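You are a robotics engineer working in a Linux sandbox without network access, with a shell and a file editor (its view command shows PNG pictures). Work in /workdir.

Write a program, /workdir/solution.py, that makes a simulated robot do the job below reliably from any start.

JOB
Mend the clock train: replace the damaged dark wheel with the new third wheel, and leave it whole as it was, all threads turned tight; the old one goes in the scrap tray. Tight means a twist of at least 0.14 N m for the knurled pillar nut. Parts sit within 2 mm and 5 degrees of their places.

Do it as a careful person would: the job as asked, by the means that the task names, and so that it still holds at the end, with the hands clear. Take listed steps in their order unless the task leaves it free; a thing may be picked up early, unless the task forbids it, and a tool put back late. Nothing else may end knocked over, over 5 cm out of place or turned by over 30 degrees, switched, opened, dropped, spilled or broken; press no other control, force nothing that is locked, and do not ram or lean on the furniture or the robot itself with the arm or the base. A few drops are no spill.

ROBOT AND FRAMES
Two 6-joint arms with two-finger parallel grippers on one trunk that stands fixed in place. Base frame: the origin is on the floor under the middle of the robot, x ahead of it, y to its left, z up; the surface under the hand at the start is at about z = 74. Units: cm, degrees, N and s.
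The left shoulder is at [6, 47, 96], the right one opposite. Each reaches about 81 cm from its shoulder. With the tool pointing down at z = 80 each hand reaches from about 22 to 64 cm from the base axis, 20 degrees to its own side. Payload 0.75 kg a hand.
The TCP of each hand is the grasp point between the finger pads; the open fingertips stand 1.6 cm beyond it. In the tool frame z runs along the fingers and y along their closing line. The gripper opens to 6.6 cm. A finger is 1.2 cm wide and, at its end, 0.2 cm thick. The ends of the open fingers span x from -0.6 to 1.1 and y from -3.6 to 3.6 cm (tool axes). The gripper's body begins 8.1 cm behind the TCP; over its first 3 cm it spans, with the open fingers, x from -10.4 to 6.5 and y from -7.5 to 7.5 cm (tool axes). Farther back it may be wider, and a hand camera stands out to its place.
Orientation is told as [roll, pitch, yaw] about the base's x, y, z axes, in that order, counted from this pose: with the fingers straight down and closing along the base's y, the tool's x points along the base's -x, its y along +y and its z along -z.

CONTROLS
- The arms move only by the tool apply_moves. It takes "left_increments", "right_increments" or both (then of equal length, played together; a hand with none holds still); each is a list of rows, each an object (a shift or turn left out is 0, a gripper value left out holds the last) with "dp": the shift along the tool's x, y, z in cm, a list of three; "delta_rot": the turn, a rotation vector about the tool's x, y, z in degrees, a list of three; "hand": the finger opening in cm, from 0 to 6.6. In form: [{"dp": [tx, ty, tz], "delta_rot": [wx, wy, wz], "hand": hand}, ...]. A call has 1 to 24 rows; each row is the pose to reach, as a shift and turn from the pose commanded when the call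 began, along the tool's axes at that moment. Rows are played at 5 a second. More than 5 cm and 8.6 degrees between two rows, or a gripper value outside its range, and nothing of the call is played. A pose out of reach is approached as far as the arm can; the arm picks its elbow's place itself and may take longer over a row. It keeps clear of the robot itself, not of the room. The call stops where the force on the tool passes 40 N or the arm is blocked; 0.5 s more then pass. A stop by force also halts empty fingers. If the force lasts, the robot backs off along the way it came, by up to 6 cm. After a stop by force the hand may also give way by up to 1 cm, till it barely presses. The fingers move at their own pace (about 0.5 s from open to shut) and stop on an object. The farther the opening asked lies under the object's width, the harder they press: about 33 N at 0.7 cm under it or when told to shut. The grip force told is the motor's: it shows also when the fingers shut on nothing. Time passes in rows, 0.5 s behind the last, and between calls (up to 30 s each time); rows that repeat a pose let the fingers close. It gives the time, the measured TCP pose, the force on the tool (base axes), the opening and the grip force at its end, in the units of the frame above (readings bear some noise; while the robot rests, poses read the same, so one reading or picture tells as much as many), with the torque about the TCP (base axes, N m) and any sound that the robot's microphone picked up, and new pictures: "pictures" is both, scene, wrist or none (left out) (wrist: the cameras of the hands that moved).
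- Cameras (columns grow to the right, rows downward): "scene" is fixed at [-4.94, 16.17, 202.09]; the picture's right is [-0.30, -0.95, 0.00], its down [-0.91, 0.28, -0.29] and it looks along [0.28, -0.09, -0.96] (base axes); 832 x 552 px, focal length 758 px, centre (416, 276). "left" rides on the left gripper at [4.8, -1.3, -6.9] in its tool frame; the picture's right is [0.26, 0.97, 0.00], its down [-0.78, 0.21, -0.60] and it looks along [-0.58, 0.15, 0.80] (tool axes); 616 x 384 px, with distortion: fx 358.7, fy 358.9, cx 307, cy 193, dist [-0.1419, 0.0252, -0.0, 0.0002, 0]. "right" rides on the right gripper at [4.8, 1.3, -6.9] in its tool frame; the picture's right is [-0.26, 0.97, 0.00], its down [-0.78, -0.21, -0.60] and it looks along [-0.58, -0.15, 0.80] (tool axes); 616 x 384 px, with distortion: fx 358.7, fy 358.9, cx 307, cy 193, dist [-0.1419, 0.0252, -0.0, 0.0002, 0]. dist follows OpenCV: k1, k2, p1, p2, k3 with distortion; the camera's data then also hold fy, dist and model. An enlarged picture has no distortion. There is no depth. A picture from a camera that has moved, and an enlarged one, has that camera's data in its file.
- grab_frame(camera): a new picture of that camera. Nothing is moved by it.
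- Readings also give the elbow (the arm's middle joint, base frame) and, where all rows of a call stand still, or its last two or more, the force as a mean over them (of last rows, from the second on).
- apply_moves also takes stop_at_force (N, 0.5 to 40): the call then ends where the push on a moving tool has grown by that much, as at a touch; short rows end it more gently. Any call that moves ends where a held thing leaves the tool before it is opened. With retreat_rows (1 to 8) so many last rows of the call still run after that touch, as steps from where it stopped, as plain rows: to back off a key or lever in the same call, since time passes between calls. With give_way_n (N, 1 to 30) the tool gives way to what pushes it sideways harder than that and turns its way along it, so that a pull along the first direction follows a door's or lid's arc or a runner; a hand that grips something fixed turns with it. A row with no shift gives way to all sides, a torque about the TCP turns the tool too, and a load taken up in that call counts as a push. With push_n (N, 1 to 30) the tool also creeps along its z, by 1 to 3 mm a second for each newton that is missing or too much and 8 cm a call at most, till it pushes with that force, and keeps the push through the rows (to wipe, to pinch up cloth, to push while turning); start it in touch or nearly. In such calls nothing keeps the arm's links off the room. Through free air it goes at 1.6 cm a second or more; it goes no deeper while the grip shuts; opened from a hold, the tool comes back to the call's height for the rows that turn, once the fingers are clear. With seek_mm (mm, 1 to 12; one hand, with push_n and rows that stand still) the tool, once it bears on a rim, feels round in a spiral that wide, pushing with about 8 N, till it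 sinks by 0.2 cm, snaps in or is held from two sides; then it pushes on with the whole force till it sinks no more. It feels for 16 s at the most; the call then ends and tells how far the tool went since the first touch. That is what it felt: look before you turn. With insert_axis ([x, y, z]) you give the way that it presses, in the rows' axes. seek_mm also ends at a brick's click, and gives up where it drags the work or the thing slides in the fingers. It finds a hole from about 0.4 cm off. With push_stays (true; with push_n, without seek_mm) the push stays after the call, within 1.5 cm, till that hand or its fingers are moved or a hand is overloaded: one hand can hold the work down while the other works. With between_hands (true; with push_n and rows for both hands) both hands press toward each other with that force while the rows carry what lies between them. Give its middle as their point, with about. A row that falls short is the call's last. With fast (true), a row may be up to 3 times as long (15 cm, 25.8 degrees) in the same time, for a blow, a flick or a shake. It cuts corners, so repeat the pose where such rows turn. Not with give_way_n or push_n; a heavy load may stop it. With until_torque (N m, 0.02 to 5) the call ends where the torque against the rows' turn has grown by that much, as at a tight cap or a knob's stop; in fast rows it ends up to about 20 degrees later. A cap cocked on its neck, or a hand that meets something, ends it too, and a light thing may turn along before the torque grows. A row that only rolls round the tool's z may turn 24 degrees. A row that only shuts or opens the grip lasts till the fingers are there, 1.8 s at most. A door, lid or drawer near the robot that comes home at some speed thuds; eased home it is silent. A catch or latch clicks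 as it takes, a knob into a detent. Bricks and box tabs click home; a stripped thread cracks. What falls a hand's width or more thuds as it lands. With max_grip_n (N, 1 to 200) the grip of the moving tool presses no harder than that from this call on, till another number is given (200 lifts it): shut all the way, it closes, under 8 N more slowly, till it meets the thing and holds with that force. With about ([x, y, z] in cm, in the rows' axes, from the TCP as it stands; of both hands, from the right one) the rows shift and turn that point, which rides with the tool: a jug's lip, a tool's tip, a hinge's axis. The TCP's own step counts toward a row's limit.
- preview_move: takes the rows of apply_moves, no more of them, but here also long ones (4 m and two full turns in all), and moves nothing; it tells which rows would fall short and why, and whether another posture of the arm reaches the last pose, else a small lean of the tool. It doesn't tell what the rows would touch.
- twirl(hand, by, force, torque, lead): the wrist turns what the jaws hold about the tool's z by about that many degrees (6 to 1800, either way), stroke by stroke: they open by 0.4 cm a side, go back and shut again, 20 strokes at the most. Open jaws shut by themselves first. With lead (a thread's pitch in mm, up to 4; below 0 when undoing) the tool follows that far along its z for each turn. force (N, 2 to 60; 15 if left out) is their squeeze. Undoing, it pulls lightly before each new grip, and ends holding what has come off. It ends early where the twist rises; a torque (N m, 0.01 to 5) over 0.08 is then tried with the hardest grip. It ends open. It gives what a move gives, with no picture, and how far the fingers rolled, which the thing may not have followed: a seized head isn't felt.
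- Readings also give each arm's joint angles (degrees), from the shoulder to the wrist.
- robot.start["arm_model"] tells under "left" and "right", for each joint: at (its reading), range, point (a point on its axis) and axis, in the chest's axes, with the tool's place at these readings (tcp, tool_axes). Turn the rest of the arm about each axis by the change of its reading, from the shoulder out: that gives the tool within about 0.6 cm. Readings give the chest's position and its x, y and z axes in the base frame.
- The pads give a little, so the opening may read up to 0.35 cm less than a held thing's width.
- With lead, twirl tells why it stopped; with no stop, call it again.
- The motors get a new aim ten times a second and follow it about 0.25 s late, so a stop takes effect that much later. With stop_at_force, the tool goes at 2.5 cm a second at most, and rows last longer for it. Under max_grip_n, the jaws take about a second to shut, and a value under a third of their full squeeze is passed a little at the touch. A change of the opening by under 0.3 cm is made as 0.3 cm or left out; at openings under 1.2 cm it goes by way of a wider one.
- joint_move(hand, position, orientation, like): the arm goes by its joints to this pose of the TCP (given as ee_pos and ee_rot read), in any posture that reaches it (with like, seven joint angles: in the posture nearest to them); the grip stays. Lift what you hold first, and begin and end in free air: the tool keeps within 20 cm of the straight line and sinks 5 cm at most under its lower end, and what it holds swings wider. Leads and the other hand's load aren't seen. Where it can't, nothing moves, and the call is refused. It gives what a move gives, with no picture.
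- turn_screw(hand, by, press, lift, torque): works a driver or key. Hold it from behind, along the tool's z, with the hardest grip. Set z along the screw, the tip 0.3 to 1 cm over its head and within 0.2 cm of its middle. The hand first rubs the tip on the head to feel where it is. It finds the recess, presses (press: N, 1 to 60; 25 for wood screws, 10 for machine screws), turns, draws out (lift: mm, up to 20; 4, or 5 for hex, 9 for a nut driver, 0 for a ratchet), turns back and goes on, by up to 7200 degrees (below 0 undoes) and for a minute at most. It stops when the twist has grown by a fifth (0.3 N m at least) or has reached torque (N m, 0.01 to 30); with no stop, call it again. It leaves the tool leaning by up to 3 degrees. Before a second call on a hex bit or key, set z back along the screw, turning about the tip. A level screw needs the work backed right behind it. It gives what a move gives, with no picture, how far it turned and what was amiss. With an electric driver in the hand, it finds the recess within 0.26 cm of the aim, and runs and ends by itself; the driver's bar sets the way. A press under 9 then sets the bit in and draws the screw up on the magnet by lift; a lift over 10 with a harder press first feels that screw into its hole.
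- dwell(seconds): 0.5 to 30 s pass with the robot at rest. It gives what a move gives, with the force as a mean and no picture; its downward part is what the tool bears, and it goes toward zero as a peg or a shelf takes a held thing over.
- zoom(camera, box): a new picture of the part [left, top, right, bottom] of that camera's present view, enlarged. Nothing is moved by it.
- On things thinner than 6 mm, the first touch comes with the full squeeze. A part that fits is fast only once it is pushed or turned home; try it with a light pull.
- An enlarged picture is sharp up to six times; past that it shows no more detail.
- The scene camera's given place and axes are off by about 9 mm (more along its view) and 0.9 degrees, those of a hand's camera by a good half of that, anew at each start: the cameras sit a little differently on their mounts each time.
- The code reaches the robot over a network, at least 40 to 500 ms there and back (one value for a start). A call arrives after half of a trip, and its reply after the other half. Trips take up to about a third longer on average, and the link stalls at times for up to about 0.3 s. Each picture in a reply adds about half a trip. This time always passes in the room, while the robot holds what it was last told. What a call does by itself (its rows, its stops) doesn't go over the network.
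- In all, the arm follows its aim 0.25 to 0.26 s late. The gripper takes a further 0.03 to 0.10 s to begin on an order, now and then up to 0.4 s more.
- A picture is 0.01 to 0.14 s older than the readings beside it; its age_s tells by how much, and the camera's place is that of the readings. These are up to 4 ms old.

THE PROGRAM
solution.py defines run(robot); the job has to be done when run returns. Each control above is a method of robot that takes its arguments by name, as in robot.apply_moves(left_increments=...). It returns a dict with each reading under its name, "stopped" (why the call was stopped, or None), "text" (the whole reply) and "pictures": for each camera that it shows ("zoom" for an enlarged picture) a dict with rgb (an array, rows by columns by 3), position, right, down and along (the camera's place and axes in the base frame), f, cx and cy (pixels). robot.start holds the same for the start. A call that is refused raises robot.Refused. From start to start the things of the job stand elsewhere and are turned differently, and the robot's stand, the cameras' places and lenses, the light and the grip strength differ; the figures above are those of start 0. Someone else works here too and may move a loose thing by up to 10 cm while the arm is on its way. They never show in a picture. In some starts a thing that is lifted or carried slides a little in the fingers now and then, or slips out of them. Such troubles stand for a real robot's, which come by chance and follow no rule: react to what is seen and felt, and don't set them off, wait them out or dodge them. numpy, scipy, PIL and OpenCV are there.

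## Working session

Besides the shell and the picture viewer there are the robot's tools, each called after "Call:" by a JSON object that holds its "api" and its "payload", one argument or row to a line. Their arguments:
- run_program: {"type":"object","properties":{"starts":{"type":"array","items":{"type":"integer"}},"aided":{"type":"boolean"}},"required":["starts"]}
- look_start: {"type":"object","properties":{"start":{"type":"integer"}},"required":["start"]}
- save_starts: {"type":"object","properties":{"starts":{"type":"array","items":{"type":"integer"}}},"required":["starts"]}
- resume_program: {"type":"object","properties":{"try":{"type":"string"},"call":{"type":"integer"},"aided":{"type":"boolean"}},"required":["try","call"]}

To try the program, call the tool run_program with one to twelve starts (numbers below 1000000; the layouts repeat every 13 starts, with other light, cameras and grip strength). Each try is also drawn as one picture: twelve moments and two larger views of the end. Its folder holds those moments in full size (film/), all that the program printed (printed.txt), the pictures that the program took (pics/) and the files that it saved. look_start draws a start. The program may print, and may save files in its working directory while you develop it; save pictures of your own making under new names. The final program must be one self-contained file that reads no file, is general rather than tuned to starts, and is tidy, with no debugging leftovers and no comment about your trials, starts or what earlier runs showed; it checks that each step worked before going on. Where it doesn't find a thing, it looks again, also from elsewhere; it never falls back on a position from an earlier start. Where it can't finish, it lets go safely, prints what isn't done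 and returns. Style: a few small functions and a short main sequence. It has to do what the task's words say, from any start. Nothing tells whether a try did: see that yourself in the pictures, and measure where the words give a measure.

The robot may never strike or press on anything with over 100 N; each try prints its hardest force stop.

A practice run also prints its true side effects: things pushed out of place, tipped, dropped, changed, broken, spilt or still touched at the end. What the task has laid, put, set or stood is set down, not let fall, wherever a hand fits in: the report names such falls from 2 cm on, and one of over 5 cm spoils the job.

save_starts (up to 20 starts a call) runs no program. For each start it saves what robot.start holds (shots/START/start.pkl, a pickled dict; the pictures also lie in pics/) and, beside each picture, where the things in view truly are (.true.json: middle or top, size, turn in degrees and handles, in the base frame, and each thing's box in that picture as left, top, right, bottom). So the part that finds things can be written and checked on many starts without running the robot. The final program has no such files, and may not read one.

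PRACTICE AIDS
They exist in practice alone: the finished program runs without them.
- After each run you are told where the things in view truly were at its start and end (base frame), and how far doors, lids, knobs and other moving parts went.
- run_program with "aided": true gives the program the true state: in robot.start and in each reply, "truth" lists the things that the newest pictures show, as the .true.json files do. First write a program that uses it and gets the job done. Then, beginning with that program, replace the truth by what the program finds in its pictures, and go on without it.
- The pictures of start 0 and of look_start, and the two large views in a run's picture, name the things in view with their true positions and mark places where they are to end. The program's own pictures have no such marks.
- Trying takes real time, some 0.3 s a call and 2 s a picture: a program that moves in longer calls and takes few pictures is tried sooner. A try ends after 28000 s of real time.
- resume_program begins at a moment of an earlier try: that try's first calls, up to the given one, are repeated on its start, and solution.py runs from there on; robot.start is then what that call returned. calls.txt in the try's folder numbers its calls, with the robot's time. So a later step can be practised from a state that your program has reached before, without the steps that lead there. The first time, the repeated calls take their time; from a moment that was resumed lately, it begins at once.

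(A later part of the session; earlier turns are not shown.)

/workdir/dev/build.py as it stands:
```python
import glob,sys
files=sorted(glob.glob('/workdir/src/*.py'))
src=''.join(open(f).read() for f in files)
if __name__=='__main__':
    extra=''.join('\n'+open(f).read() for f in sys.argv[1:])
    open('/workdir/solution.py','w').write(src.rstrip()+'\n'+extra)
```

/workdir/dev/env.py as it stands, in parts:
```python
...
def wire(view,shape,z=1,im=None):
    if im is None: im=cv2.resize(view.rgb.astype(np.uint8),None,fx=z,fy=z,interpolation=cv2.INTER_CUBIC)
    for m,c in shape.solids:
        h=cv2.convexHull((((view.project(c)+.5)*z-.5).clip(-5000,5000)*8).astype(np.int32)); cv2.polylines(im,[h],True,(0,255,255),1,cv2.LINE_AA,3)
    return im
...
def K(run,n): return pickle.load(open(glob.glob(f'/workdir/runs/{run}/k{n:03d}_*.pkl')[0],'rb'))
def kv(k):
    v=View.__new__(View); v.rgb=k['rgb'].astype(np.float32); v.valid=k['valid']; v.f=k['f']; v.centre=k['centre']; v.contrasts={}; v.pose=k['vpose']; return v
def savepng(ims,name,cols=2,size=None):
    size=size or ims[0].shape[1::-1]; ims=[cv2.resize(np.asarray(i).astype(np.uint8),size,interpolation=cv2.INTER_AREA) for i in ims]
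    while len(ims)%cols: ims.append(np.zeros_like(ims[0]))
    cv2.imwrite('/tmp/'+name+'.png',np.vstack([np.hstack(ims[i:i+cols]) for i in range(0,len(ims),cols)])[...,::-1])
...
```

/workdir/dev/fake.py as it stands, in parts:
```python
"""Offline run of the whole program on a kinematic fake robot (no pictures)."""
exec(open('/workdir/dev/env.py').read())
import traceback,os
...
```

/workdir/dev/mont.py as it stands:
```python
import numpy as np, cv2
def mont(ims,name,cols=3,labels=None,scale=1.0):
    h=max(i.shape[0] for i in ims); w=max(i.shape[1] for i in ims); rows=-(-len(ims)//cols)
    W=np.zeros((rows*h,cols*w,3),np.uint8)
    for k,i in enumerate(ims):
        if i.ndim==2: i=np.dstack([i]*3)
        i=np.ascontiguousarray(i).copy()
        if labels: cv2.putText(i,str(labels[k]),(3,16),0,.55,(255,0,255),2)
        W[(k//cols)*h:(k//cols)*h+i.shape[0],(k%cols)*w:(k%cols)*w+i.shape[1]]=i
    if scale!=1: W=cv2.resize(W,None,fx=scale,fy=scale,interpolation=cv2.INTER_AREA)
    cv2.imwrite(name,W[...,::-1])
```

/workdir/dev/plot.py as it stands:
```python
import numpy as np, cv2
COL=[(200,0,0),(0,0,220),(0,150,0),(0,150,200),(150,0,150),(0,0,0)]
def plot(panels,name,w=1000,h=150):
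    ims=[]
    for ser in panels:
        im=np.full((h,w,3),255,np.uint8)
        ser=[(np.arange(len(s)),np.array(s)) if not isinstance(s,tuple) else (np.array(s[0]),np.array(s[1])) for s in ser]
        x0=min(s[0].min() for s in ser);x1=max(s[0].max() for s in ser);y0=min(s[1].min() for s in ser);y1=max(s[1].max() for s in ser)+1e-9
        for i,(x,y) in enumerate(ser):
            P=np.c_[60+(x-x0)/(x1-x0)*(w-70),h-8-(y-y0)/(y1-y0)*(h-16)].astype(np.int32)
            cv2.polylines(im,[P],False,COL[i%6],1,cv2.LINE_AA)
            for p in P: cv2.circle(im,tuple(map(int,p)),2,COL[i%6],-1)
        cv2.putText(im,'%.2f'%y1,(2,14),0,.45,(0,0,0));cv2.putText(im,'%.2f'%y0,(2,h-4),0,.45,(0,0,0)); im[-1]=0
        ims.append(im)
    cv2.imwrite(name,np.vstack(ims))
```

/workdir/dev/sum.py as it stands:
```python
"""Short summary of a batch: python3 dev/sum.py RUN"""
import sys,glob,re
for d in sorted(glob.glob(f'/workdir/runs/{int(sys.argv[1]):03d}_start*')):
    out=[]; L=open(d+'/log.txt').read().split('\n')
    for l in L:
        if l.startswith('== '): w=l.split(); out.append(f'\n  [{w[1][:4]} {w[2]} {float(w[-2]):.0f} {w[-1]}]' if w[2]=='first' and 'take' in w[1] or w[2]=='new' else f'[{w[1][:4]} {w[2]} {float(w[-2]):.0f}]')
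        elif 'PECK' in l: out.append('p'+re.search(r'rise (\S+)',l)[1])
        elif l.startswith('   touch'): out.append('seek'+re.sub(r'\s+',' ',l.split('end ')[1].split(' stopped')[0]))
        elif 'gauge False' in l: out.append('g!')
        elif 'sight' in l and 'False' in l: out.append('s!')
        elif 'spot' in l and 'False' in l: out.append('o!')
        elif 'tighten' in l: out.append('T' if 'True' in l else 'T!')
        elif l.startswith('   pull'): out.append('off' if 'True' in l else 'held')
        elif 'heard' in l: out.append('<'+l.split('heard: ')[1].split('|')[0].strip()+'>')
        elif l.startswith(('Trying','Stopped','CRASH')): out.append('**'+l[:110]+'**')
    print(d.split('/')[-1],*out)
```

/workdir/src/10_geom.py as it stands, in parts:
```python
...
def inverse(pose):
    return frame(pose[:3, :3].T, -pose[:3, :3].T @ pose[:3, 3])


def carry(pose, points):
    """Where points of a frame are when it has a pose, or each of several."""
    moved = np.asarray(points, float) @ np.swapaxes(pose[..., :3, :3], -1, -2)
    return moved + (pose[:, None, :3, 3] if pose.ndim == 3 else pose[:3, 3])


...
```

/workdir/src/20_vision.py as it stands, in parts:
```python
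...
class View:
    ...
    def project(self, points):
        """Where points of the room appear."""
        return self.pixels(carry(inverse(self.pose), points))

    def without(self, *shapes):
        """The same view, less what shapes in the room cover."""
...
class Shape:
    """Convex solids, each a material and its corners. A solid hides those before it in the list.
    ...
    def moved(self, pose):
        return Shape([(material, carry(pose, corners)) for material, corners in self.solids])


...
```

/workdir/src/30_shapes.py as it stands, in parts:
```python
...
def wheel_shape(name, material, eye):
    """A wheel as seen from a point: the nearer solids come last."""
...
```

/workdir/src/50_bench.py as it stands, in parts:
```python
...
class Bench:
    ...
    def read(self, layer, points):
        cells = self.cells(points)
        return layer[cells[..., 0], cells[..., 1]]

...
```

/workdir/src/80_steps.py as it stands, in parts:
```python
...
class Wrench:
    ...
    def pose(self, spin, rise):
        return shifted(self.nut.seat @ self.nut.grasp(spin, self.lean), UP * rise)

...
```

Call:
{"api": "run_program", "payload": {
  "starts": [13,14,15,16,18,19,20,21,22,23,24,25],
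  "aided": true
}}

```text
start 13: the program ran to its end; ended at 745 s after 373 calls; force stops 0; side effects: none; picture: runs/024_start13/film.png
truly, at the start (base frame, cm): spring barrel middle [38.5, 8.2, 78.9], turned -90.0 degrees; centre wheel middle [38.5, 4.5, 78.9], turned -90.0 degrees; third wheel middle [30.8, 16.9, 75.7], turned 88.0 degrees; escape wheel middle [38.5, -1.6, 78.9], turned -90.0 degrees; train bridge middle [38.5, 4.0, 81.8], turned -90.0 degrees; knurled pillar nut middle [38.5, 12.7, 82.7], turned -90.0 degrees; knurled pillar nut middle [38.5, -4.7, 82.7], turned -90.0 degrees; damaged dark wheel middle [38.5, 1.2, 78.9], turned -90.0 degrees; scrap top [35.5, -16.5, 74.4], turned -90.0 degrees; scrap tray middle [35.5, -16.5, 75.2], turned -90.0 degrees; wheel block middle [36.0, 23.0, 75.0], turned -90.0 degrees; leaflet middle [60.8, 6.8, 87.3], turned -101.0 degrees; sweep hand middle [25.5, 43.5, 76.1], turned -90.0 degrees
truly, at the end (base frame, cm): spring barrel middle [38.5, 8.2, 78.9], turned -90.0 degrees; centre wheel middle [38.5, 4.5, 78.9], turned -90.0 degrees; third wheel middle [38.5, 1.3, 78.9], turned -21.0 degrees; escape wheel middle [38.5, -1.6, 78.9], turned -34.0 degrees; train bridge middle [38.5, 4.0, 81.8], turned -90.0 degrees; knurled pillar nut middle [38.5, 12.7, 82.7], turned -30.0 degrees; knurled pillar nut middle [38.5, -4.7, 82.7], turned -28.0 degrees; damaged dark wheel middle [35.5, -16.5, 76.1], turned -146.0 degrees; scrap top [35.5, -16.5, 74.4], turned -90.0 degrees; glazed clock bezel middle [42.0, 54.5, 74.7], turned -90.0 degrees; long clock hand middle [25.9, 49.0, 76.0], turned -90.0 degrees; sweep hand middle [25.5, 43.5, 76.1], turned -90.0 degrees; short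 clock hand middle [25.0, 54.5, 76.0], turned -90.0 degrees; hands board middle [25.7, 53.0, 75.0], turned -90.0 degrees; wheel block middle [36.0, 23.0, 75.0], turned -90.0 degrees; leaflet middle [66.4, 73.5, 87.3], turned -90.0 degrees

start 14: the program ran to its end; ended at 488 s after 253 calls; force stops 0; side effects: none; picture: runs/024_start14/film.png
truly, at the start (base frame, cm): spring barrel middle [38.5, 8.2, 78.9], turned -90.0 degrees; centre wheel middle [38.5, 4.5, 78.9], turned -90.0 degrees; third wheel middle [46.3, -2.5, 75.8], turned 167.0 degrees; escape wheel middle [38.5, -1.6, 78.9], turned -90.0 degrees; train bridge middle [38.5, 4.0, 81.8], turned -90.0 degrees; knurled pillar nut middle [38.5, 12.7, 82.7], turned -90.0 degrees; knurled pillar nut middle [38.5, -4.7, 82.7], turned -90.0 degrees; damaged dark wheel middle [38.5, 1.2, 78.9], turned -90.0 degrees; scrap top [35.5, -16.5, 74.4], turned -90.0 degrees; scrap tray middle [35.5, -16.5, 75.2], turned -90.0 degrees; wheel block middle [36.0, 23.0, 75.0], turned -90.0 degrees; leaflet middle [68.1, 7.6, 87.3], turned -86.0 degrees; sweep hand middle [25.5, 43.5, 76.1], turned -90.0 degrees
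truly, at the end (base frame, cm): spring barrel middle [38.5, 8.2, 78.9], turned -90.0 degrees; centre wheel middle [38.5, 4.5, 78.9], turned -90.0 degrees; third wheel middle [38.5, 1.3, 78.9], turned -115.0 degrees; escape wheel middle [47.5, 5.9, 75.2], turned 33.0 degrees; train bridge middle [25.2, 7.6, 74.2], turned -75.0 degrees; knurled pillar nut middle [28.1, 12.1, 74.7], turned -30.0 degrees; knurled pillar nut middle [28.3, -4.2, 74.7], turned -1.0 degrees; damaged dark wheel middle [35.5, -16.3, 76.1], turned -116.0 degrees; scrap top [35.5, -16.5, 74.4], turned -90.0 degrees; glazed clock bezel middle [42.0, 54.5, 74.7], turned -90.0 degrees; long clock hand middle [25.9, 49.0, 76.0], turned -90.0 degrees; sweep hand middle [25.5, 43.5, 76.1], turned -90.0 degrees; hands board middle [25.7, 53.0, 75.0], turned -90.0 degrees; wheel block middle [36.0, 23.0, 75.0], turned -90.0 degrees; leaflet middle [66.4, 73.5, 87.3], turned -90.0 degrees
Stopped: the escape wheel could not be picked up. Not done: fit the escape wheel, fit the train bridge, fit the second pillar nut, fit the first pilla

start 15: the program ran to its end; ended at 544 s after 281 calls; force stops 0; side effects: none; picture: runs/024_start15/film.png
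truly, at the start (base frame, cm): spring barrel middle [54.2, -7.3, 78.9], turned -135.0 degrees; centre wheel middle [51.6, -9.9, 78.9], turned -135.0 degrees; third wheel middle [50.6, 18.2, 75.7], turned 56.0 degrees; escape wheel middle [47.3, -14.2, 78.9], turned -135.0 degrees; train bridge middle [51.3, -10.3, 81.8], turned -135.0 degrees; knurled pillar nut middle [57.4, -4.1, 82.7], turned -135.0 degrees; knurled pillar nut middle [45.1, -16.4, 82.7], turned -135.0 degrees; damaged dark wheel middle [49.3, -12.2, 78.9], turned -135.0 degrees; scrap top [34.6, -22.6, 74.4], turned -135.0 degrees; wheel block middle [55.7, 10.5, 75.0], turned -129.0 degrees; scrap tray middle [34.6, -22.6, 75.2], turned -135.0 degrees
truly, at the end (base frame, cm): spring barrel middle [54.2, -7.3, 78.9], turned -135.0 degrees; centre wheel middle [51.6, -9.9, 78.9], turned -135.0 degrees; third wheel middle [49.3, -12.2, 78.9], turned -26.0 degrees; escape wheel middle [26.6, -15.6, 75.2], turned -150.0 degrees; train bridge middle [40.0, -0.7, 74.2], turned -135.0 degrees; knurled pillar nut middle [49.0, 2.7, 74.7], turned -135.0 degrees; knurled pillar nut middle [37.2, -9.5, 74.7], turned -64.0 degrees; damaged dark wheel middle [34.7, -22.8, 76.1], turned -180.0 degrees; scrap top [34.6, -22.6, 74.4], turned -135.0 degrees; scrap tray middle [34.6, -22.6, 75.2], turned -135.0 degrees
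Stopped: the escape wheel is nowhere to be seen. Not done: fit the escape wheel, fit the train bridge, fit the second pillar nut, fit the first pillar

start 16: the program ran to its end; ended at 504 s after 250 calls; force stops 0; side effects: none; picture: runs/024_start16/film.png
truly, at the start (base frame, cm): spring barrel middle [54.2, -7.3, 78.9], turned -135.0 degrees; centre wheel middle [51.6, -9.9, 78.9], turned -135.0 degrees; third wheel middle [49.4, 7.2, 75.7], turned -51.0 degrees; escape wheel middle [47.3, -14.2, 78.9], turned -135.0 degrees; train bridge middle [51.3, -10.3, 81.8], turned -135.0 degrees; knurled pillar nut middle [57.4, -4.1, 82.7], turned -135.0 degrees; knurled pillar nut middle [45.1, -16.4, 82.7], turned -135.0 degrees; damaged dark wheel middle [49.3, -12.2, 78.9], turned -135.0 degrees; scrap top [34.6, -22.6, 74.4], turned -135.0 degrees; scrap tray middle [34.6, -22.6, 75.2], turned -135.0 degrees; wheel block middle [62.9, 4.9, 75.0], turned -135.0 degrees; leaflet middle [69.8, -27.8, 87.3], turned -116.0 degrees
truly, at the end (base frame, cm): spring barrel middle [54.2, -7.3, 78.9], turned -135.0 degrees; centre wheel middle [51.6, -9.9, 78.9], turned -135.0 degrees; third wheel middle [49.3, -12.2, 78.9], turned 4.0 degrees; escape wheel middle [24.0, -12.7, 75.2], turned 137.0 degrees; train bridge middle [55.8, -19.6, 74.2], turned -135.0 degrees; knurled pillar nut middle [48.4, 0.2, 74.7], turned -115.0 degrees; knurled pillar nut middle [38.1, -8.9, 74.7], turned -73.0 degrees; damaged dark wheel middle [34.7, -22.6, 76.1], turned -178.0 degrees; scrap top [34.6, -22.6, 74.4], turned -135.0 degrees; leaflet middle [69.8, -27.8, 87.3], turned -116.0 degrees; scrap tray middle [34.6, -22.6, 75.2], turned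 -135.0 degrees; sweep hand middle [70.0, 26.9, 76.1], turned -135.0 degrees
Stopped: the escape wheel could not be picked up. Not done: fit the escape wheel, fit the train bridge, fit the second pillar nut, fit the first pilla

start 18: the program ran to its end; ended at 36 s after 16 calls; force stops 0; side effects: none; picture: runs/024_start18/film.png
truly, at the start (base frame, cm): spring barrel middle [38.5, -1.8, 78.9], turned -90.0 degrees; centre wheel middle [38.5, -5.5, 78.9], turned -90.0 degrees; third wheel middle [33.7, 23.4, 75.7], turned 78.0 degrees; escape wheel middle [38.5, -11.6, 78.9], turned -90.0 degrees; train bridge middle [38.5, -6.0, 81.8], turned -90.0 degrees; knurled pillar nut middle [38.5, 2.7, 82.7], turned -90.0 degrees; knurled pillar nut middle [38.5, -14.7, 82.7], turned -90.0 degrees; damaged dark wheel middle [38.5, -8.8, 78.9], turned -90.0 degrees; scrap top [35.5, -26.5, 74.4], turned -90.0 degrees; wheel block middle [36.0, 13.0, 75.0], turned -90.0 degrees; scrap tray middle [35.5, -26.5, 75.2], turned -90.0 degrees; sweep hand middle [25.5, 33.5, 76.1], turned -90.0 degrees; leaflet middle [65.5, -8.2, 87.3], turned -99.0 degrees
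truly, at the end (base frame, cm): spring barrel middle [38.5, -1.8, 78.9], turned -90.0 degrees; centre wheel middle [38.5, -5.5, 78.9], turned -90.0 degrees; third wheel middle [33.7, 23.4, 75.7], turned 78.0 degrees; escape wheel middle [38.5, -11.6, 78.9], turned -90.0 degrees; train bridge middle [38.5, -6.0, 81.8], turned -90.0 degrees; knurled pillar nut middle [38.5, 2.7, 82.7], turned -90.0 degrees; knurled pillar nut middle [38.5, -14.7, 82.7], turned -90.0 degrees; damaged dark wheel middle [38.5, -8.8, 78.9], turned -90.0 degrees; scrap top [35.5, -26.5, 74.4], turned -90.0 degrees; glazed clock bezel middle [42.0, 44.5, 74.7], turned -90.0 degrees; leaflet middle [66.4, 63.5, 87.3], turned -90.0 degrees; wooden clock case middle [42.9, 63.5, 75.1], turned -90.0 degrees; short clock hand middle [25.0, 44.5, 76.0], turned -90.0 degrees; hour stud middle [23.5, 49.8, 76.1], turned -90.0 degrees; long clock hand middle [25.9, 39.0, 76.0], turned -90.0 degrees; hands board middle [25.7, 43.0, 75.0], turned -90.0 degrees
Stopped: the first pillar nut cannot be taken from where it is. Not done: take out the first pillar nut, take out the second pillar nut, take out the

start 19: the program ran to its end; ended at 762 s after 338 calls; force stops 0; side effects: none; picture: runs/024_start19/film.png
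truly, at the start (base frame, cm): spring barrel middle [38.5, 8.2, 78.9], turned -90.0 degrees; centre wheel middle [38.5, 4.5, 78.9], turned -90.0 degrees; third wheel middle [47.5, 6.8, 75.7], turned -34.0 degrees; escape wheel middle [38.5, -1.6, 78.9], turned -90.0 degrees; train bridge middle [38.5, 4.0, 81.8], turned -90.0 degrees; knurled pillar nut middle [38.5, 12.7, 82.7], turned -90.0 degrees; knurled pillar nut middle [38.5, -4.7, 82.7], turned -90.0 degrees; damaged dark wheel middle [38.5, 1.2, 78.9], turned -90.0 degrees; scrap top [35.5, -16.5, 74.4], turned -90.0 degrees; scrap tray middle [35.5, -16.5, 75.2], turned -90.0 degrees; wheel block middle [36.0, 23.0, 75.0], turned -90.0 degrees; sweep hand middle [25.5, 43.5, 76.1], turned -90.0 degrees; leaflet middle [67.4, 8.0, 87.3], turned -86.0 degrees
truly, at the end (base frame, cm): spring barrel middle [38.5, 8.2, 78.9], turned -90.0 degrees; centre wheel middle [38.5, 4.5, 78.9], turned -90.0 degrees; third wheel middle [38.5, 1.3, 78.9], turned 29.0 degrees; escape wheel middle [38.5, -1.6, 78.9], turned -19.0 degrees; train bridge middle [38.5, 4.0, 81.8], turned -90.0 degrees; knurled pillar nut middle [38.5, 12.7, 82.7], turned -23.0 degrees; knurled pillar nut middle [38.5, -4.7, 82.7], turned -26.0 degrees; damaged dark wheel middle [35.4, -16.4, 76.1], turned -116.0 degrees; scrap top [35.5, -16.5, 74.4], turned -90.0 degrees; glazed clock bezel middle [42.0, 54.5, 74.7], turned -90.0 degrees; long clock hand middle [25.9, 49.0, 76.0], turned -90.0 degrees; hour stud middle [27.9, 59.8, 76.1], turned -90.0 degrees; sweep hand middle [25.5, 43.5, 76.1], turned -90.0 degrees; short clock hand middle [25.0, 54.5, 76.0], turned -90.0 degrees; hands board middle [25.7, 53.0, 75.0], turned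 -90.0 degrees; hour stud middle [23.5, 59.8, 76.1], turned -90.0 degrees

start 20: the program ran to its end; ended at 466 s after 248 calls; force stops 0; side effects: none; picture: runs/024_start20/film.png
truly, at the start (base frame, cm): spring barrel middle [50.7, -10.8, 78.9], turned -135.0 degrees; centre wheel middle [48.1, -13.5, 78.9], turned -135.0 degrees; third wheel middle [42.4, -2.4, 75.7], turned -130.0 degrees; escape wheel middle [43.8, -17.8, 78.9], turned -135.0 degrees; train bridge middle [47.7, -13.8, 81.8], turned -135.0 degrees; knurled pillar nut middle [53.9, -7.6, 82.7], turned -135.0 degrees; knurled pillar nut middle [41.6, -19.9, 82.7], turned -135.0 degrees; damaged dark wheel middle [45.8, -15.8, 78.9], turned -135.0 degrees; scrap top [36.9, -27.3, 74.4], turned 47.0 degrees; wheel block middle [59.4, 1.4, 75.0], turned -135.0 degrees; scrap tray middle [36.9, -27.3, 75.2], turned 47.0 degrees; sweep hand middle [66.5, 23.3, 76.1], turned -135.0 degrees
truly, at the end (base frame, cm): spring barrel middle [50.7, -10.8, 78.9], turned -135.0 degrees; centre wheel middle [48.1, -13.5, 78.9], turned -135.0 degrees; third wheel middle [45.8, -15.7, 78.9], turned 23.0 degrees; escape wheel middle [31.6, -18.0, 75.2], turned -90.0 degrees; train bridge middle [28.6, -13.2, 74.2], turned -119.0 degrees; knurled pillar nut middle [59.8, -16.0, 74.7], turned -135.0 degrees; knurled pillar nut middle [34.8, -11.7, 74.7], turned -58.0 degrees; damaged dark wheel middle [36.9, -27.7, 76.1], turned -167.0 degrees; scrap top [36.9, -27.3, 74.4], turned 47.0 degrees; scrap tray middle [36.9, -27.3, 75.2], turned 47.0 degrees
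Stopped: the escape wheel is nowhere to be seen. Not done: fit the escape wheel, fit the train bridge, fit the second pillar nut, fit the first pillar

start 21: the program ran to its end; ended at 467 s after 258 calls; force stops 0; side effects: none; picture: runs/024_start21/film.png
truly, at the start (base frame, cm): spring barrel middle [50.7, -10.8, 78.9], turned -135.0 degrees; centre wheel middle [48.1, -13.5, 78.9], turned -135.0 degrees; third wheel middle [32.9, -16.9, 75.7], turned -64.0 degrees; escape wheel middle [43.8, -17.8, 78.9], turned -135.0 degrees; train bridge middle [47.7, -13.8, 81.8], turned -135.0 degrees; knurled pillar nut middle [53.9, -7.6, 82.7], turned -135.0 degrees; knurled pillar nut middle [41.6, -19.9, 82.7], turned -135.0 degrees; damaged dark wheel middle [45.8, -15.8, 78.9], turned -135.0 degrees; scrap top [31.1, -26.2, 74.4], turned -135.0 degrees; scrap tray middle [31.1, -26.2, 75.2], turned -135.0 degrees; wheel block middle [59.4, 1.4, 75.0], turned -135.0 degrees; leaflet middle [59.1, -30.3, 87.3], turned -133.0 degrees
truly, at the end (base frame, cm): spring barrel middle [50.7, -10.8, 78.9], turned -135.0 degrees; centre wheel middle [48.1, -13.5, 78.9], turned -135.0 degrees; third wheel middle [45.8, -15.7, 78.9], turned 135.0 degrees; escape wheel middle [41.0, -7.5, 75.2], turned 30.0 degrees; train bridge middle [37.7, -3.3, 74.2], turned -135.0 degrees; knurled pillar nut middle [45.4, -1.7, 74.7], turned -93.0 degrees; knurled pillar nut middle [36.2, -10.8, 74.7], turned -98.0 degrees; damaged dark wheel middle [31.2, -26.1, 76.2], turned -89.0 degrees; scrap top [31.1, -26.2, 74.4], turned -135.0 degrees; leaflet middle [59.1, -30.3, 87.3], turned -133.0 degrees; scrap tray middle [31.1, -26.2, 75.2],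 turned -135.0 degrees
Stopped: the escape wheel could not be picked up. Not done: fit the escape wheel, fit the train bridge, fit the second pillar nut, fit the first pilla

start 22: the program ran to its end; ended at 646 s after 334 calls; force stops 0; side effects: none; picture: runs/024_start22/film.png
truly, at the start (base frame, cm): spring barrel middle [50.7, -10.8, 78.9], turned -135.0 degrees; centre wheel middle [48.1, -13.5, 78.9], turned -135.0 degrees; third wheel middle [38.3, -9.0, 75.7], turned -97.0 degrees; escape wheel middle [43.8, -17.7, 78.9], turned -135.0 degrees; train bridge middle [47.7, -13.8, 81.8], turned -135.0 degrees; knurled pillar nut middle [53.9, -7.6, 82.7], turned -135.0 degrees; knurled pillar nut middle [41.6, -19.9, 82.7], turned -135.0 degrees; damaged dark wheel middle [45.8, -15.7, 78.9], turned -135.0 degrees; scrap top [36.3, -27.9, 74.4], turned 133.0 degrees; wheel block middle [59.4, 1.4, 75.0], turned -135.0 degrees; scrap tray middle [36.3, -27.9, 75.2], turned 133.0 degrees; sweep hand middle [66.5, 23.3, 76.1], turned -135.0 degrees
truly, at the end (base frame, cm): spring barrel middle [50.7, -10.8, 78.9], turned -135.0 degrees; centre wheel middle [48.1, -13.5, 78.9], turned -135.0 degrees; third wheel middle [45.8, -15.7, 78.9], turned 13.0 degrees; escape wheel middle [43.8, -17.7, 78.9], turned 176.0 degrees; train bridge middle [47.8, -13.8, 81.8], turned -135.0 degrees; knurled pillar nut middle [47.8, 0.9, 74.7], turned -86.0 degrees; knurled pillar nut middle [41.6, -19.9, 82.7], turned -94.0 degrees; damaged dark wheel middle [36.5, -27.6, 76.1], turned 140.0 degrees; scrap top [36.3, -27.9, 74.4], turned 133.0 degrees; scrap tray middle [36.3, -27.9, 75.2], turned 133.0 degrees; leaflet middle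 [73.2, -24.6, 87.3], turned -150.0 degrees
Stopped: the second pillar nut does not turn tight. Not done: fit the second pillar nut, fit the first pillar nut.

start 23: the program ran to its end; ended at 401 s after 199 calls; force stops 0; side effects: none; picture: runs/024_start23/film.png
truly, at the start (base frame, cm): spring barrel middle [54.2, -7.3, 78.9], turned -135.0 degrees; centre wheel middle [51.6, -9.9, 78.9], turned -135.0 degrees; third wheel middle [51.5, 0.7, 75.8], turned 143.0 degrees; escape wheel middle [47.3, -14.2, 78.9], turned -135.0 degrees; train bridge middle [51.3, -10.3, 81.8], turned -135.0 degrees; knurled pillar nut middle [57.4, -4.1, 82.7], turned -135.0 degrees; knurled pillar nut middle [45.1, -16.4, 82.7], turned -135.0 degrees; damaged dark wheel middle [49.3, -12.2, 78.9], turned -135.0 degrees; scrap top [34.6, -22.6, 74.4], turned -135.0 degrees; scrap tray middle [34.6, -22.6, 75.2], turned -135.0 degrees; leaflet middle [70.8, -20.6, 87.3], turned -127.0 degrees; wheel block middle [62.9, 4.9, 75.0], turned -135.0 degrees
truly, at the end (base frame, cm): spring barrel middle [54.2, -7.3, 78.9], turned -135.0 degrees; centre wheel middle [51.6, -9.9, 78.9], turned -135.0 degrees; third wheel middle [47.1, 7.3, 75.8], turned 17.0 degrees; escape wheel middle [28.2, -14.0, 75.2], turned -153.0 degrees; train bridge middle [37.2, -1.6, 74.2], turned -135.0 degrees; knurled pillar nut middle [44.6, -0.1, 74.7], turned -135.0 degrees; knurled pillar nut middle [38.6, -9.4, 74.7], turned -58.0 degrees; damaged dark wheel middle [34.7, -22.7, 76.1], turned -89.0 degrees; wheel block middle [62.9, 4.9, 75.0], turned -135.0 degrees; leaflet middle [70.8, -20.6, 87.3], turned -127.0 degrees; scrap tray middle [34.6, -22.6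, 75.2], turned -135.0 degrees; sweep hand middle [70.0, 26.9, 76.1], turned -135.0 degrees; long clock hand middle [74.1, 30.5, 76.0], turned -135.0 degrees; hands board middle [76.9, 33.4, 75.0], turned -135.0 degrees
Stopped: there is no place to lay the new wheel. Not done: fit the new wheel, fit the escape wheel, fit the train bridge, fit the second pillar nut, f

start 24: the program ran to its end; ended at 271 s after 113 calls; force stops 0; side effects: none; picture: runs/024_start24/film.png
truly, at the start (base frame, cm): spring barrel middle [38.5, 8.2, 78.9], turned -90.0 degrees; centre wheel middle [38.5, 4.5, 78.9], turned -90.0 degrees; third wheel middle [43.9, 7.3, 76.9], turned 176.0 degrees; escape wheel middle [38.5, -1.6, 78.9], turned -90.0 degrees; train bridge middle [38.5, 4.0, 81.8], turned -90.0 degrees; knurled pillar nut middle [38.5, 12.7, 82.7], turned -90.0 degrees; knurled pillar nut middle [38.5, -4.7, 82.7], turned -90.0 degrees; damaged dark wheel middle [38.5, 1.2, 78.9], turned -90.0 degrees; scrap top [35.5, -16.5, 74.4], turned -90.0 degrees; wheel block middle [36.0, 23.0, 75.0], turned -90.0 degrees; scrap tray middle [35.5, -16.5, 75.2], turned -90.0 degrees; leaflet middle [62.0, 15.7, 87.3], turned -85.0 degrees; sweep hand middle [25.5, 43.5, 76.1], turned -90.0 degrees; long clock hand middle [25.9, 49.0, 76.0], turned -90.0 degrees
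truly, at the end (base frame, cm): spring barrel middle [38.5, 8.2, 78.9], turned -90.0 degrees; centre wheel middle [38.5, 4.5, 78.9], turned -90.0 degrees; third wheel middle [43.9, 7.3, 76.9], turned 176.0 degrees; escape wheel middle [38.5, -1.6, 78.9], turned -90.0 degrees; train bridge middle [25.0, 18.0, 74.2], turned -89.0 degrees; knurled pillar nut middle [27.8, 12.2, 74.7], turned -32.0 degrees; knurled pillar nut middle [27.7, -4.3, 74.7], turned 0.0 degrees; damaged dark wheel middle [38.5, 1.2, 78.9], turned -90.0 degrees; scrap top [35.5, -16.5, 74.4], turned -90.0 degrees; glazed clock bezel middle [42.0, 54.5, 74.7], turned -90.0 degrees; long clock hand middle [25.9, 49.0, 76.0], turned -90.0 degrees; sweep hand middle [25.5, 43.5, 76.1], turned -90.0 degrees; short clock hand middle [25.0, 54.5, 76.0], turned -90.0 degrees; hands board middle [25.7, 53.0, 75.0], turned -90.0 degrees; leaflet middle [66.4, 73.5, 87.3], turned -90.0 degrees; wheel block middle [36.0, 23.0, 75.0], turned -90.0 degrees
Stopped: there is no place to lay the train bridge. Not done: take out the train bridge, take out the escape wheel, scrap the damaged wheel, fit the n

start 25: the program ran to its end; ended at 840 s after 384 calls; force stops 0; side effects: none; picture: runs/024_start25/film.png
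truly, at the start (base frame, cm): spring barrel middle [38.5, 8.2, 78.9], turned -90.0 degrees; centre wheel middle [38.5, 4.5, 78.9], turned -90.0 degrees; third wheel middle [48.9, 17.0, 75.7], turned 48.0 degrees; escape wheel middle [38.5, -1.6, 78.9], turned -90.0 degrees; train bridge middle [38.5, 4.0, 81.8], turned -90.0 degrees; knurled pillar nut middle [38.5, 12.7, 82.7], turned -90.0 degrees; knurled pillar nut middle [38.5, -4.7, 82.7], turned -90.0 degrees; damaged dark wheel middle [38.5, 1.3, 78.9], turned -90.0 degrees; scrap top [35.5, -16.5, 74.4], turned -90.0 degrees; scrap tray middle [35.5, -16.5, 75.2], turned -90.0 degrees; wheel block middle [36.0, 23.0, 75.0], turned -90.0 degrees; leaflet middle [65.9, 5.2, 87.3], turned -97.0 degrees; sweep hand middle [25.5, 43.5, 76.1], turned -90.0 degrees
truly, at the end (base frame, cm): spring barrel middle [38.5, 8.2, 78.9], turned -90.0 degrees; centre wheel middle [38.5, 4.5, 78.9], turned -90.0 degrees; third wheel middle [38.5, 1.2, 78.9], turned 47.0 degrees; escape wheel middle [38.5, -1.6, 78.9], turned -41.0 degrees; train bridge middle [38.5, 4.0, 81.8], turned -90.0 degrees; knurled pillar nut middle [38.5, 12.7, 82.7], turned -128.0 degrees; knurled pillar nut middle [38.5, -4.7, 82.7], turned -29.0 degrees; damaged dark wheel middle [35.6, -16.4, 76.1], turned -115.0 degrees; scrap top [35.5, -16.5, 74.4], turned -90.0 degrees; glazed clock bezel middle [42.0, 54.5, 74.7], turned -90.0 degrees; long clock hand middle [25.8, 49.0, 76.0], turned -90.0 degrees; sweep hand middle [25.5, 43.5, 76.1], turned -90.0 degrees; short clock hand middle [24.9, 54.5, 76.0], turned -90.0 degrees; hands board middle [25.7, 53.0, 75.0], turned -90.0 degrees; leaflet middle [66.3, 73.5, 87.3], turned -90.0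 degrees; wooden clock case middle [42.8, 73.5, 75.1], turned -90.0 degrees
truly, parts that move: light switch rocker turns from -7 (shut) to 7 (open) degrees: 7 at the start, 7 to 7 on the way, 7 at the end
```

```bash
cd /workdir && python3 dev/sum.py 24 | sed 's/\(o! \)\{3,\}/o!… /g' | cut -c1-520
```

```text
024_start13 
  [take first 26 12:25] off [take second 120] off [take train 216] [take escape 249] [scra damaged 282] 
  [fit new 316 12:37] g! p0.74 g! p-0.01 [fit escape 394] g! g! p0.04 [fit train 433] p-0.04 [fit second 473] seek[0.01 0.01 0.59] dt 11.2 held T [fit first 593] seek[ 0.01 -0.03 0.47] dt 18.5 held T! T
024_start14 
  [take first 27 12:26] off [take second 127] off [take train 227] [take escape 257] s! s! [scra damaged 282] 
  [fit new 318 12:38] g! p0.27 [fit escape 356] s! o! s! s! **Stopped: the escape wheel could not be picked up. Not done: fit the escape wheel, fit the train bridge, fit th**
024_start15 
  [take first 28 12:25] s! off g! [take second 218] off [take train 315] [take escape 340] s! [scra damaged 369] o! o! 
  [fit new 400 12:42] s! s! s! g! p0.20 [fit escape 485] o!… **Stopped: the escape wheel is nowhere to be seen. Not done: fit the escape wheel, fit the train bridge, fit the**
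024_start16 
  [take first 29 12:26] s! held held held off [take second 209] off [take train 304] [take escape 332] g! s! [scra damaged 356] s! o! 
  [fit new 389 12:42] s! s! g! p0.81 g! p-0.01 [fit escape 453] s! o! s! s! o! s! s! **Stopped: the escape wheel could not be picked up. Not done: fit the escape wheel, fit the train bridge, fit th**
024_start18 
  [take first 33 12:26] **Stopped: the first pillar nut cannot be taken from where it is. Not done: take out the first pillar nut, take **
024_start19 
  [take first 30 12:26] off [take second 133] off [take train 245] [take escape 281] s! [scra damaged 312] 
  [fit new 352 12:39] g! p0.16 [fit escape 395] s! s! s! g! p0.02 [fit train 432] p0.07 [fit second 481] seek[-0.03 -0.03 0.43] dt 18.9 held T [fit first 618] seek[-0.05 0.01 0.44] dt 18.8 held T
024_start20 
  [take first 27 12:25] off [take second 168] off [take train 260] [take escape 284] [scra damaged 310] o!… 
  [fit new 360 12:40] g! p0.21 [fit escape 404] o!… **Stopped: the escape wheel is nowhere to be seen. Not done: fit the escape wheel, fit the train bridge, fit the**
024_start21 
  [take first 25 12:25] held off [take second 156] off [take train 241] [take escape 264] [scra damaged 291] o!… 
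  [fit new 340 12:39] s! s! g! p0.17 [fit escape 402] o!… **Stopped: the escape wheel could not be picked up. Not done: fit the escape wheel, fit the train bridge, fit th**
024_start22 o! o! 
  [take first 28 12:25] s! held off g! g! [take second 179] off [take train 268] [take escape 294] g! s! [scra damaged 320] 
  [fit new 349 12:39] g! p0.17 [fit escape 392] s! s! g! p0.03 [fit train 426] p0.04 [fit second 463] seek[-0.02 0.01 0.35] dt 18.5 held T! T! T! T! **Stopped: the second pillar nut does not turn tight. Not done: fit the second pillar nut, fit the first pillar **
024_start23 
  [take first 27 12:25] s! off [take second 203] off [take train 298] [take escape 324] g! s! [scra damaged 348] 
  [fit new 380 12:41] **Stopped: there is no place to lay the new wheel. Not done: fit the new wheel, fit the escape wheel, fit the tr**
024_start24 
  [take first 28 12:25] off [take second 127] off [take train 230] **Stopped: there is no place to lay the train bridge. Not done: take out the train bridge, take out the escape w**
024_start25 
  [take first 29 12:25] off [take second 129] off [take train 240] [take escape 276] [scra damaged 306] 
  [fit new 344 12:38] g! p0.80 g! p0.02 [fit escape 457] s! g! p0.15 [fit train 503] p-0.03 [fit second 546] seek[-0.04 -0.06 0.5 ] dt 19.0 held T [fit first 691] seek[-0.12 -0.07 0.71] dt 18.7 held T
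```

```bash
cd /workdir && for s in 14 15 16 20 21; do echo "## $s"; grep "spot.*escape" runs/024_start$s/log.txt | head -9 | cut -c3-130; done; sed -n '/== fit escape/,$p' runs/024_start14/log.txt | cut -c1-150 | head -30
```

```text
## 14
spot k25 escape wheel True [49.35 27.35 75.84] az -62 tilt 122 sup 0.73 n 100 cpu 0.4
spot k35 escape wheel False [49.69 25.64 75.06] az 98 tilt 75 sup 0.35 n 54 cpu 0.4
spot k36 escape wheel True [49.77 27.55 75.01] az -90 tilt 74 sup 0.77 n 106 cpu 0.5
spot k38 escape wheel True [49.52 27.41 75.07] az -91 tilt 74 sup 0.79 n 100 cpu 0.4
spot k42 escape wheel True [49.86  9.19 75.02] az 73 tilt 73 sup 0.77 n 117 cpu 0.4
spot k44 escape wheel True [49.95  9.03 75.1 ] az 72 tilt 71 sup 0.66 n 106 cpu 0.4
spot k48 escape wheel True [49.39 16.88 75.22] az 94 tilt 73 sup 0.82 n 132 cpu 0.4
spot k50 escape wheel True [49.45 16.79 75.05] az 92 tilt 72 sup 0.65 n 103 cpu 0.4
spot k54 escape wheel True [47.9   6.42 75.12] az 95 tilt 73 sup 0.80 n 127 cpu 0.4
## 15
spot k26 escape wheel False [ 28.96 -13.69  76.4 ] az 36 tilt 58 sup 0.45 n 59 cpu 0.4
spot k27 escape wheel False [42.88  8.69 76.01] az -119 tilt 127 sup 0.13 n 17 cpu 0.3
spot k28 escape wheel True [ 30.31 -13.62  74.96] az -167 tilt 61 sup 0.51 n 56 cpu 0.4
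spot k42 escape wheel False [ 28.27 -14.45  75.62] az 32 tilt 58 sup 0.43 n 73 cpu 0.3
spot k43 escape wheel False [ 31.9  -16.65  75.23] az -140 tilt 71 sup 0.27 n 31 cpu 0.3
spot k44 escape wheel False [ 28.99 -13.67  76.38] az 36 tilt 56 sup 0.44 n 58 cpu 0.4
spot k45 escape wheel False [40.01  5.96 75.22] az 44 tilt 71 sup 0.18 n 19 cpu 0.3
spot k46 escape wheel False [46.52 12.24 75.26] az -140 tilt 71 sup 0.21 n 28 cpu 0.4
spot k47 escape wheel False [ 52.65 -27.25  76.02] az 117 tilt 127 sup 0.18 n 22 cpu 0.4
## 16
spot k26 escape wheel False [ 23.99 -11.49  76.52] az -140 tilt 52 sup 0.17 n 22 cpu 0.4
spot k27 escape wheel True [ 22.18 -12.2   75.07] az 101 tilt 74 sup 0.74 n 99 cpu 0.4
spot k39 escape wheel False [ 22.05 -11.84  75.37] az 101 tilt 65 sup 0.45 n 86 cpu 0.3
spot k40 escape wheel True [ 22.18 -12.2   75.06] az 101 tilt 74 sup 0.74 n 99 cpu 0.3
spot k42 escape wheel True [ 22.11 -11.94  75.27] az 101 tilt 66 sup 0.54 n 85 cpu 0.4
spot k44 escape wheel False [ 22.12 -11.93  75.33] az 102 tilt 66 sup 0.50 n 95 cpu 0.4
spot k45 escape wheel True [ 22.18 -12.2   75.07] az 101 tilt 74 sup 0.74 n 100 cpu 0.3
spot k47 escape wheel True [ 22.12 -11.99  75.31] az 101 tilt 66 sup 0.53 n 85 cpu 0.4
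spot k49 escape wheel True [ 22.22 -12.08  75.32] az 101 tilt 72 sup 0.73 n 88 cpu 0.4
## 20
spot k26 escape wheel False [ 33.13 -15.67  75.2 ] az -99 tilt 73 sup 0.46 n 53 cpu 0.4
spot k27 escape wheel False [ 33.09 -15.66  75.22] az -99 tilt 73 sup 0.47 n 54 cpu 0.4
spot k28 escape wheel False [ 60.66 -26.15  75.19] az 58 tilt 72 sup 0.25 n 29 cpu 0.4
spot k29 escape wheel False [ 66.08 -24.48  77.06] az 107 tilt 31 sup 0.28 n 35 cpu 0.3
spot k30 escape wheel False [ 64.39 -22.59  75.29] az 58 tilt 73 sup 0.28 n 32 cpu 0.3
spot k31 escape wheel False [ 58.53 -29.41  76.98] az -97 tilt 34 sup 0.22 n 29 cpu 0.4
spot k32 escape wheel False [ 64.46 -22.56  75.22] az 59 tilt 71 sup 0.26 n 29 cpu 0.4
spot k33 escape wheel False [ 54.66 -35.13  75.96] az 121 tilt 128 sup 0.22 n 26 cpu 0.3
spot k34 escape wheel False [ 24.57 -32.22  75.99] az 144 tilt 127 sup 0.17 n 17 cpu 0.3
## 21
spot k36 escape wheel False [40.51 -6.63 75.93] az -137 tilt 124 sup 0.35 n 46 cpu 0.4
spot k37 escape wheel True [40.53 -6.66 75.82] az -137 tilt 126 sup 0.61 n 81 cpu 0.4
spot k53 escape wheel False [43.73 -7.58 75.9 ] az -103 tilt 128 sup 0.24 n 25 cpu 0.3
spot k54 escape wheel True [40.54 -6.67 75.8 ] az -137 tilt 125 sup 0.63 n 83 cpu 0.4
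spot k56 escape wheel False [40.67 -7.04 75.28] az -157 tilt 71 sup 0.80 n 24 cpu 0.4
spot k57 escape wheel True [40.53 -6.66 75.8 ] az -137 tilt 125 sup 0.60 n 81 cpu 0.4
spot k59 escape wheel False [43.78 -7.6  75.86] az -102 tilt 129 sup 0.24 n 25 cpu 0.4
spot k60 escape wheel True [40.53 -6.66 75.82] az -137 tilt 126 sup 0.63 n 84 cpu 0.4
spot k62 escape wheel False [40.81 -6.84 75.17] az -148 tilt 73 sup 0.64 n 18 cpu 0.4
== fit escape wheel t 355.6 12:39
  sight k34 l t 364.6 False [-0. -0.  0. -0.  0. -0.] sup 0.00 n 0 sd [0.19 0.19 0.17]
  spot k35 escape wheel False [49.69 25.64 75.06] az 98 tilt 75 sup 0.35 n 54 cpu 0.4
  spot k36 escape wheel True [49.77 27.55 75.01] az -90 tilt 74 sup 0.77 n 106 cpu 0.5
  sight k37 l t 376.3 False [-0. -0.  0. -0.  0. -0.] sup 0.00 n 0 sd [0.18 0.18 0.16]
  spot k38 escape wheel True [49.52 27.41 75.07] az -91 tilt 74 sup 0.79 n 100 cpu 0.4
  settle True [-0.04 -0.08  0.03] [-0.01  0.03 -0.11] dt 0.0
  sight k39 l t 383.6 False [-0. -0.  0. -0.  0. -0.] sup 0.34 n 12 sd [0.18 0.15 0.15]
  gauge True [ 0.06 -0.09  0.08  0.49  0.07 -0.83] at [ 5.06 -0.09  4.19] sup 0.75 n 99 tilt 74.1 err(tool) [0.05 0.1  0.09] tilt 71
  sight k40 l t 392.0 True [-0.02 -0.03 -0.04 -0.02  0.14 -0.12] sup 0.67 n 132 sd [0.08 0.07 0.11]
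  gauge True [-0.04  0.04  0.08 -0.19 -0.59  0.18] at [ 5.02 -0.04  4.27] sup 0.90 n 119 tilt 69.4 err(tool) [ 0.22 -0.05 -0.01] tilt 67
  sight k41 l t 403.9 True [-0.03 -0.07  0.14 -0.2  -0.15 -0.16] sup 0.98 n 131 sd [0.05 0.08 0.1 ]
  spot k42 escape wheel True [49.86  9.19 75.02] az 73 tilt 73 sup 0.77 n 117 cpu 0.4
  sight k43 l t 413.0 True [ 0.15  0.06  0.01  0.01 -0.17 -0.02] sup 0.97 n 116 sd [0.07 0.04 0.08]
  spot k44 escape wheel True [49.95  9.03 75.1 ] az 72 tilt 71 sup 0.66 n 106 cpu 0.4
  settle True [-0.01  0.06 -0.03] [ 0.12  0.42 -0.06] dt 0.8
  sight k45 l t 421.4 True [ 0.05 -0.02  0.06  0.03 -0.14 -0.02] sup 0.88 n 116 sd [0.07 0.07 0.08]
  gauge True [-0.09  0.01 -0.06 -0.01  0.34  0.02] at [-4.56  0.01  4.1 ] sup 0.97 n 28 tilt 70.5 err(tool) [-0.06 -0.07  0.18] tilt 71
  sight k46 l t 424.6 True [-0.    0.1  -0.    0.2   0.23 -0.04] sup 0.88 n 141 sd [0.07 0.09 0.09]
  gauge True [-0.02  0.02 -0.06 -0.06 -0.7  -0.09] at [-4.58  0.03  4.04] sup 0.96 n 24 tilt 71.0 err(tool) [-0.14 -0.11  0.19] tilt 71
  sight k47 l t 440.6 True [-0.08 -0.18  0.05 -0.36 -0.12 -0.19] sup 0.87 n 205 sd [0.04 0.06 0.08]
  spot k48 escape wheel True [49.39 16.88 75.22] az 94 tilt 73 sup 0.82 n 132 cpu 0.4
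  sight k49 l t 449.4 True [ 0.06  0.12 -0.15  0.23 -0.03  0.08] sup 0.74 n 55 sd [0.08 0.11 0.12]
  spot k50 escape wheel True [49.45 16.79 75.05] az 92 tilt 72 sup 0.65 n 103 cpu 0.4
  settle True [-0.01 -0.01  0.03] [ 0.11 -0.13 -0.36] dt 0.9
  sight k51 l t 457.8 True [ 0.01  0.04  0.11  0.04  0.15 -0.03] sup 0.98 n 142 sd [0.07 0.08 0.08]
  gauge True [-0.01  0.02  0.1  -0.07  1.82 -0.09] at [-4.53  0.02  4.24] sup 0.97 n 28 tilt 70.1 err(tool) [-0.16 -0.1   0.23] tilt 71
  sight k52 l t 461.0 True [ 0.02 -0.08 -0.19 -0.14  0.06  0.01] sup 0.78 n 76 sd [0.07 0.15 0.1 ]
  gauge True [-0.    0.01 -0.02 -0.01 -0.29  0.  ] at [-4.54  0.03  4.22] sup 0.97 n 29 tilt 70.5 err(tool) [-0.13 -0.08 -0.03] tilt 71
  sight k53 l t 476.6 True [-0.08 -0.09  0.18 -0.34 -0.15 -0.1 ] sup 0.96 n 162 sd [0.08 0.08 0.09]
```

```bash
cd /workdir && cat > /tmp/a.py <<'E'
exec(open('/workdir/dev/env.py').read())
ims=[]
for s,n in ((14,25),(14,35),(15,26),(15,42),(16,26),(16,39),(20,26),(21,36),(21,53),(21,56),(21,37),(16,42)):
    k=K(f'024_start{s}',n); v=kv(k); im=v.rgb.copy(); im[v.valid==0]*=.5
    v2=v.without(Shape([x for o in k['others'] for x in o if x[0] not in('wood','red')])); im[(v2.valid==0)&(v.valid>0)]*=np.array([1,.6,1.]); v.rgb=im
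    sh=wheel_shape('escape','brass',carry(inverse(k['fitpose']),v.pose[:3,3])).moved(k['fitpose'])
    w=wire(v,sh); c=v.project(k['place']); sc=v.f/np.linalg.norm(k['place']-v.pose[:3,3]); r=int(14*sc)
    w=cv2.resize(cv2.getRectSubPix(w,(r,r),tuple(c.tolist())),(350,350)); cv2.putText(w,f'{s}/{n}',(5,20),0,.6,(255,255,255),2); ims.append(w)
savepng(ims,'a',cols=4)
E
python3 /tmp/a.py
```

```text
(no output)
```

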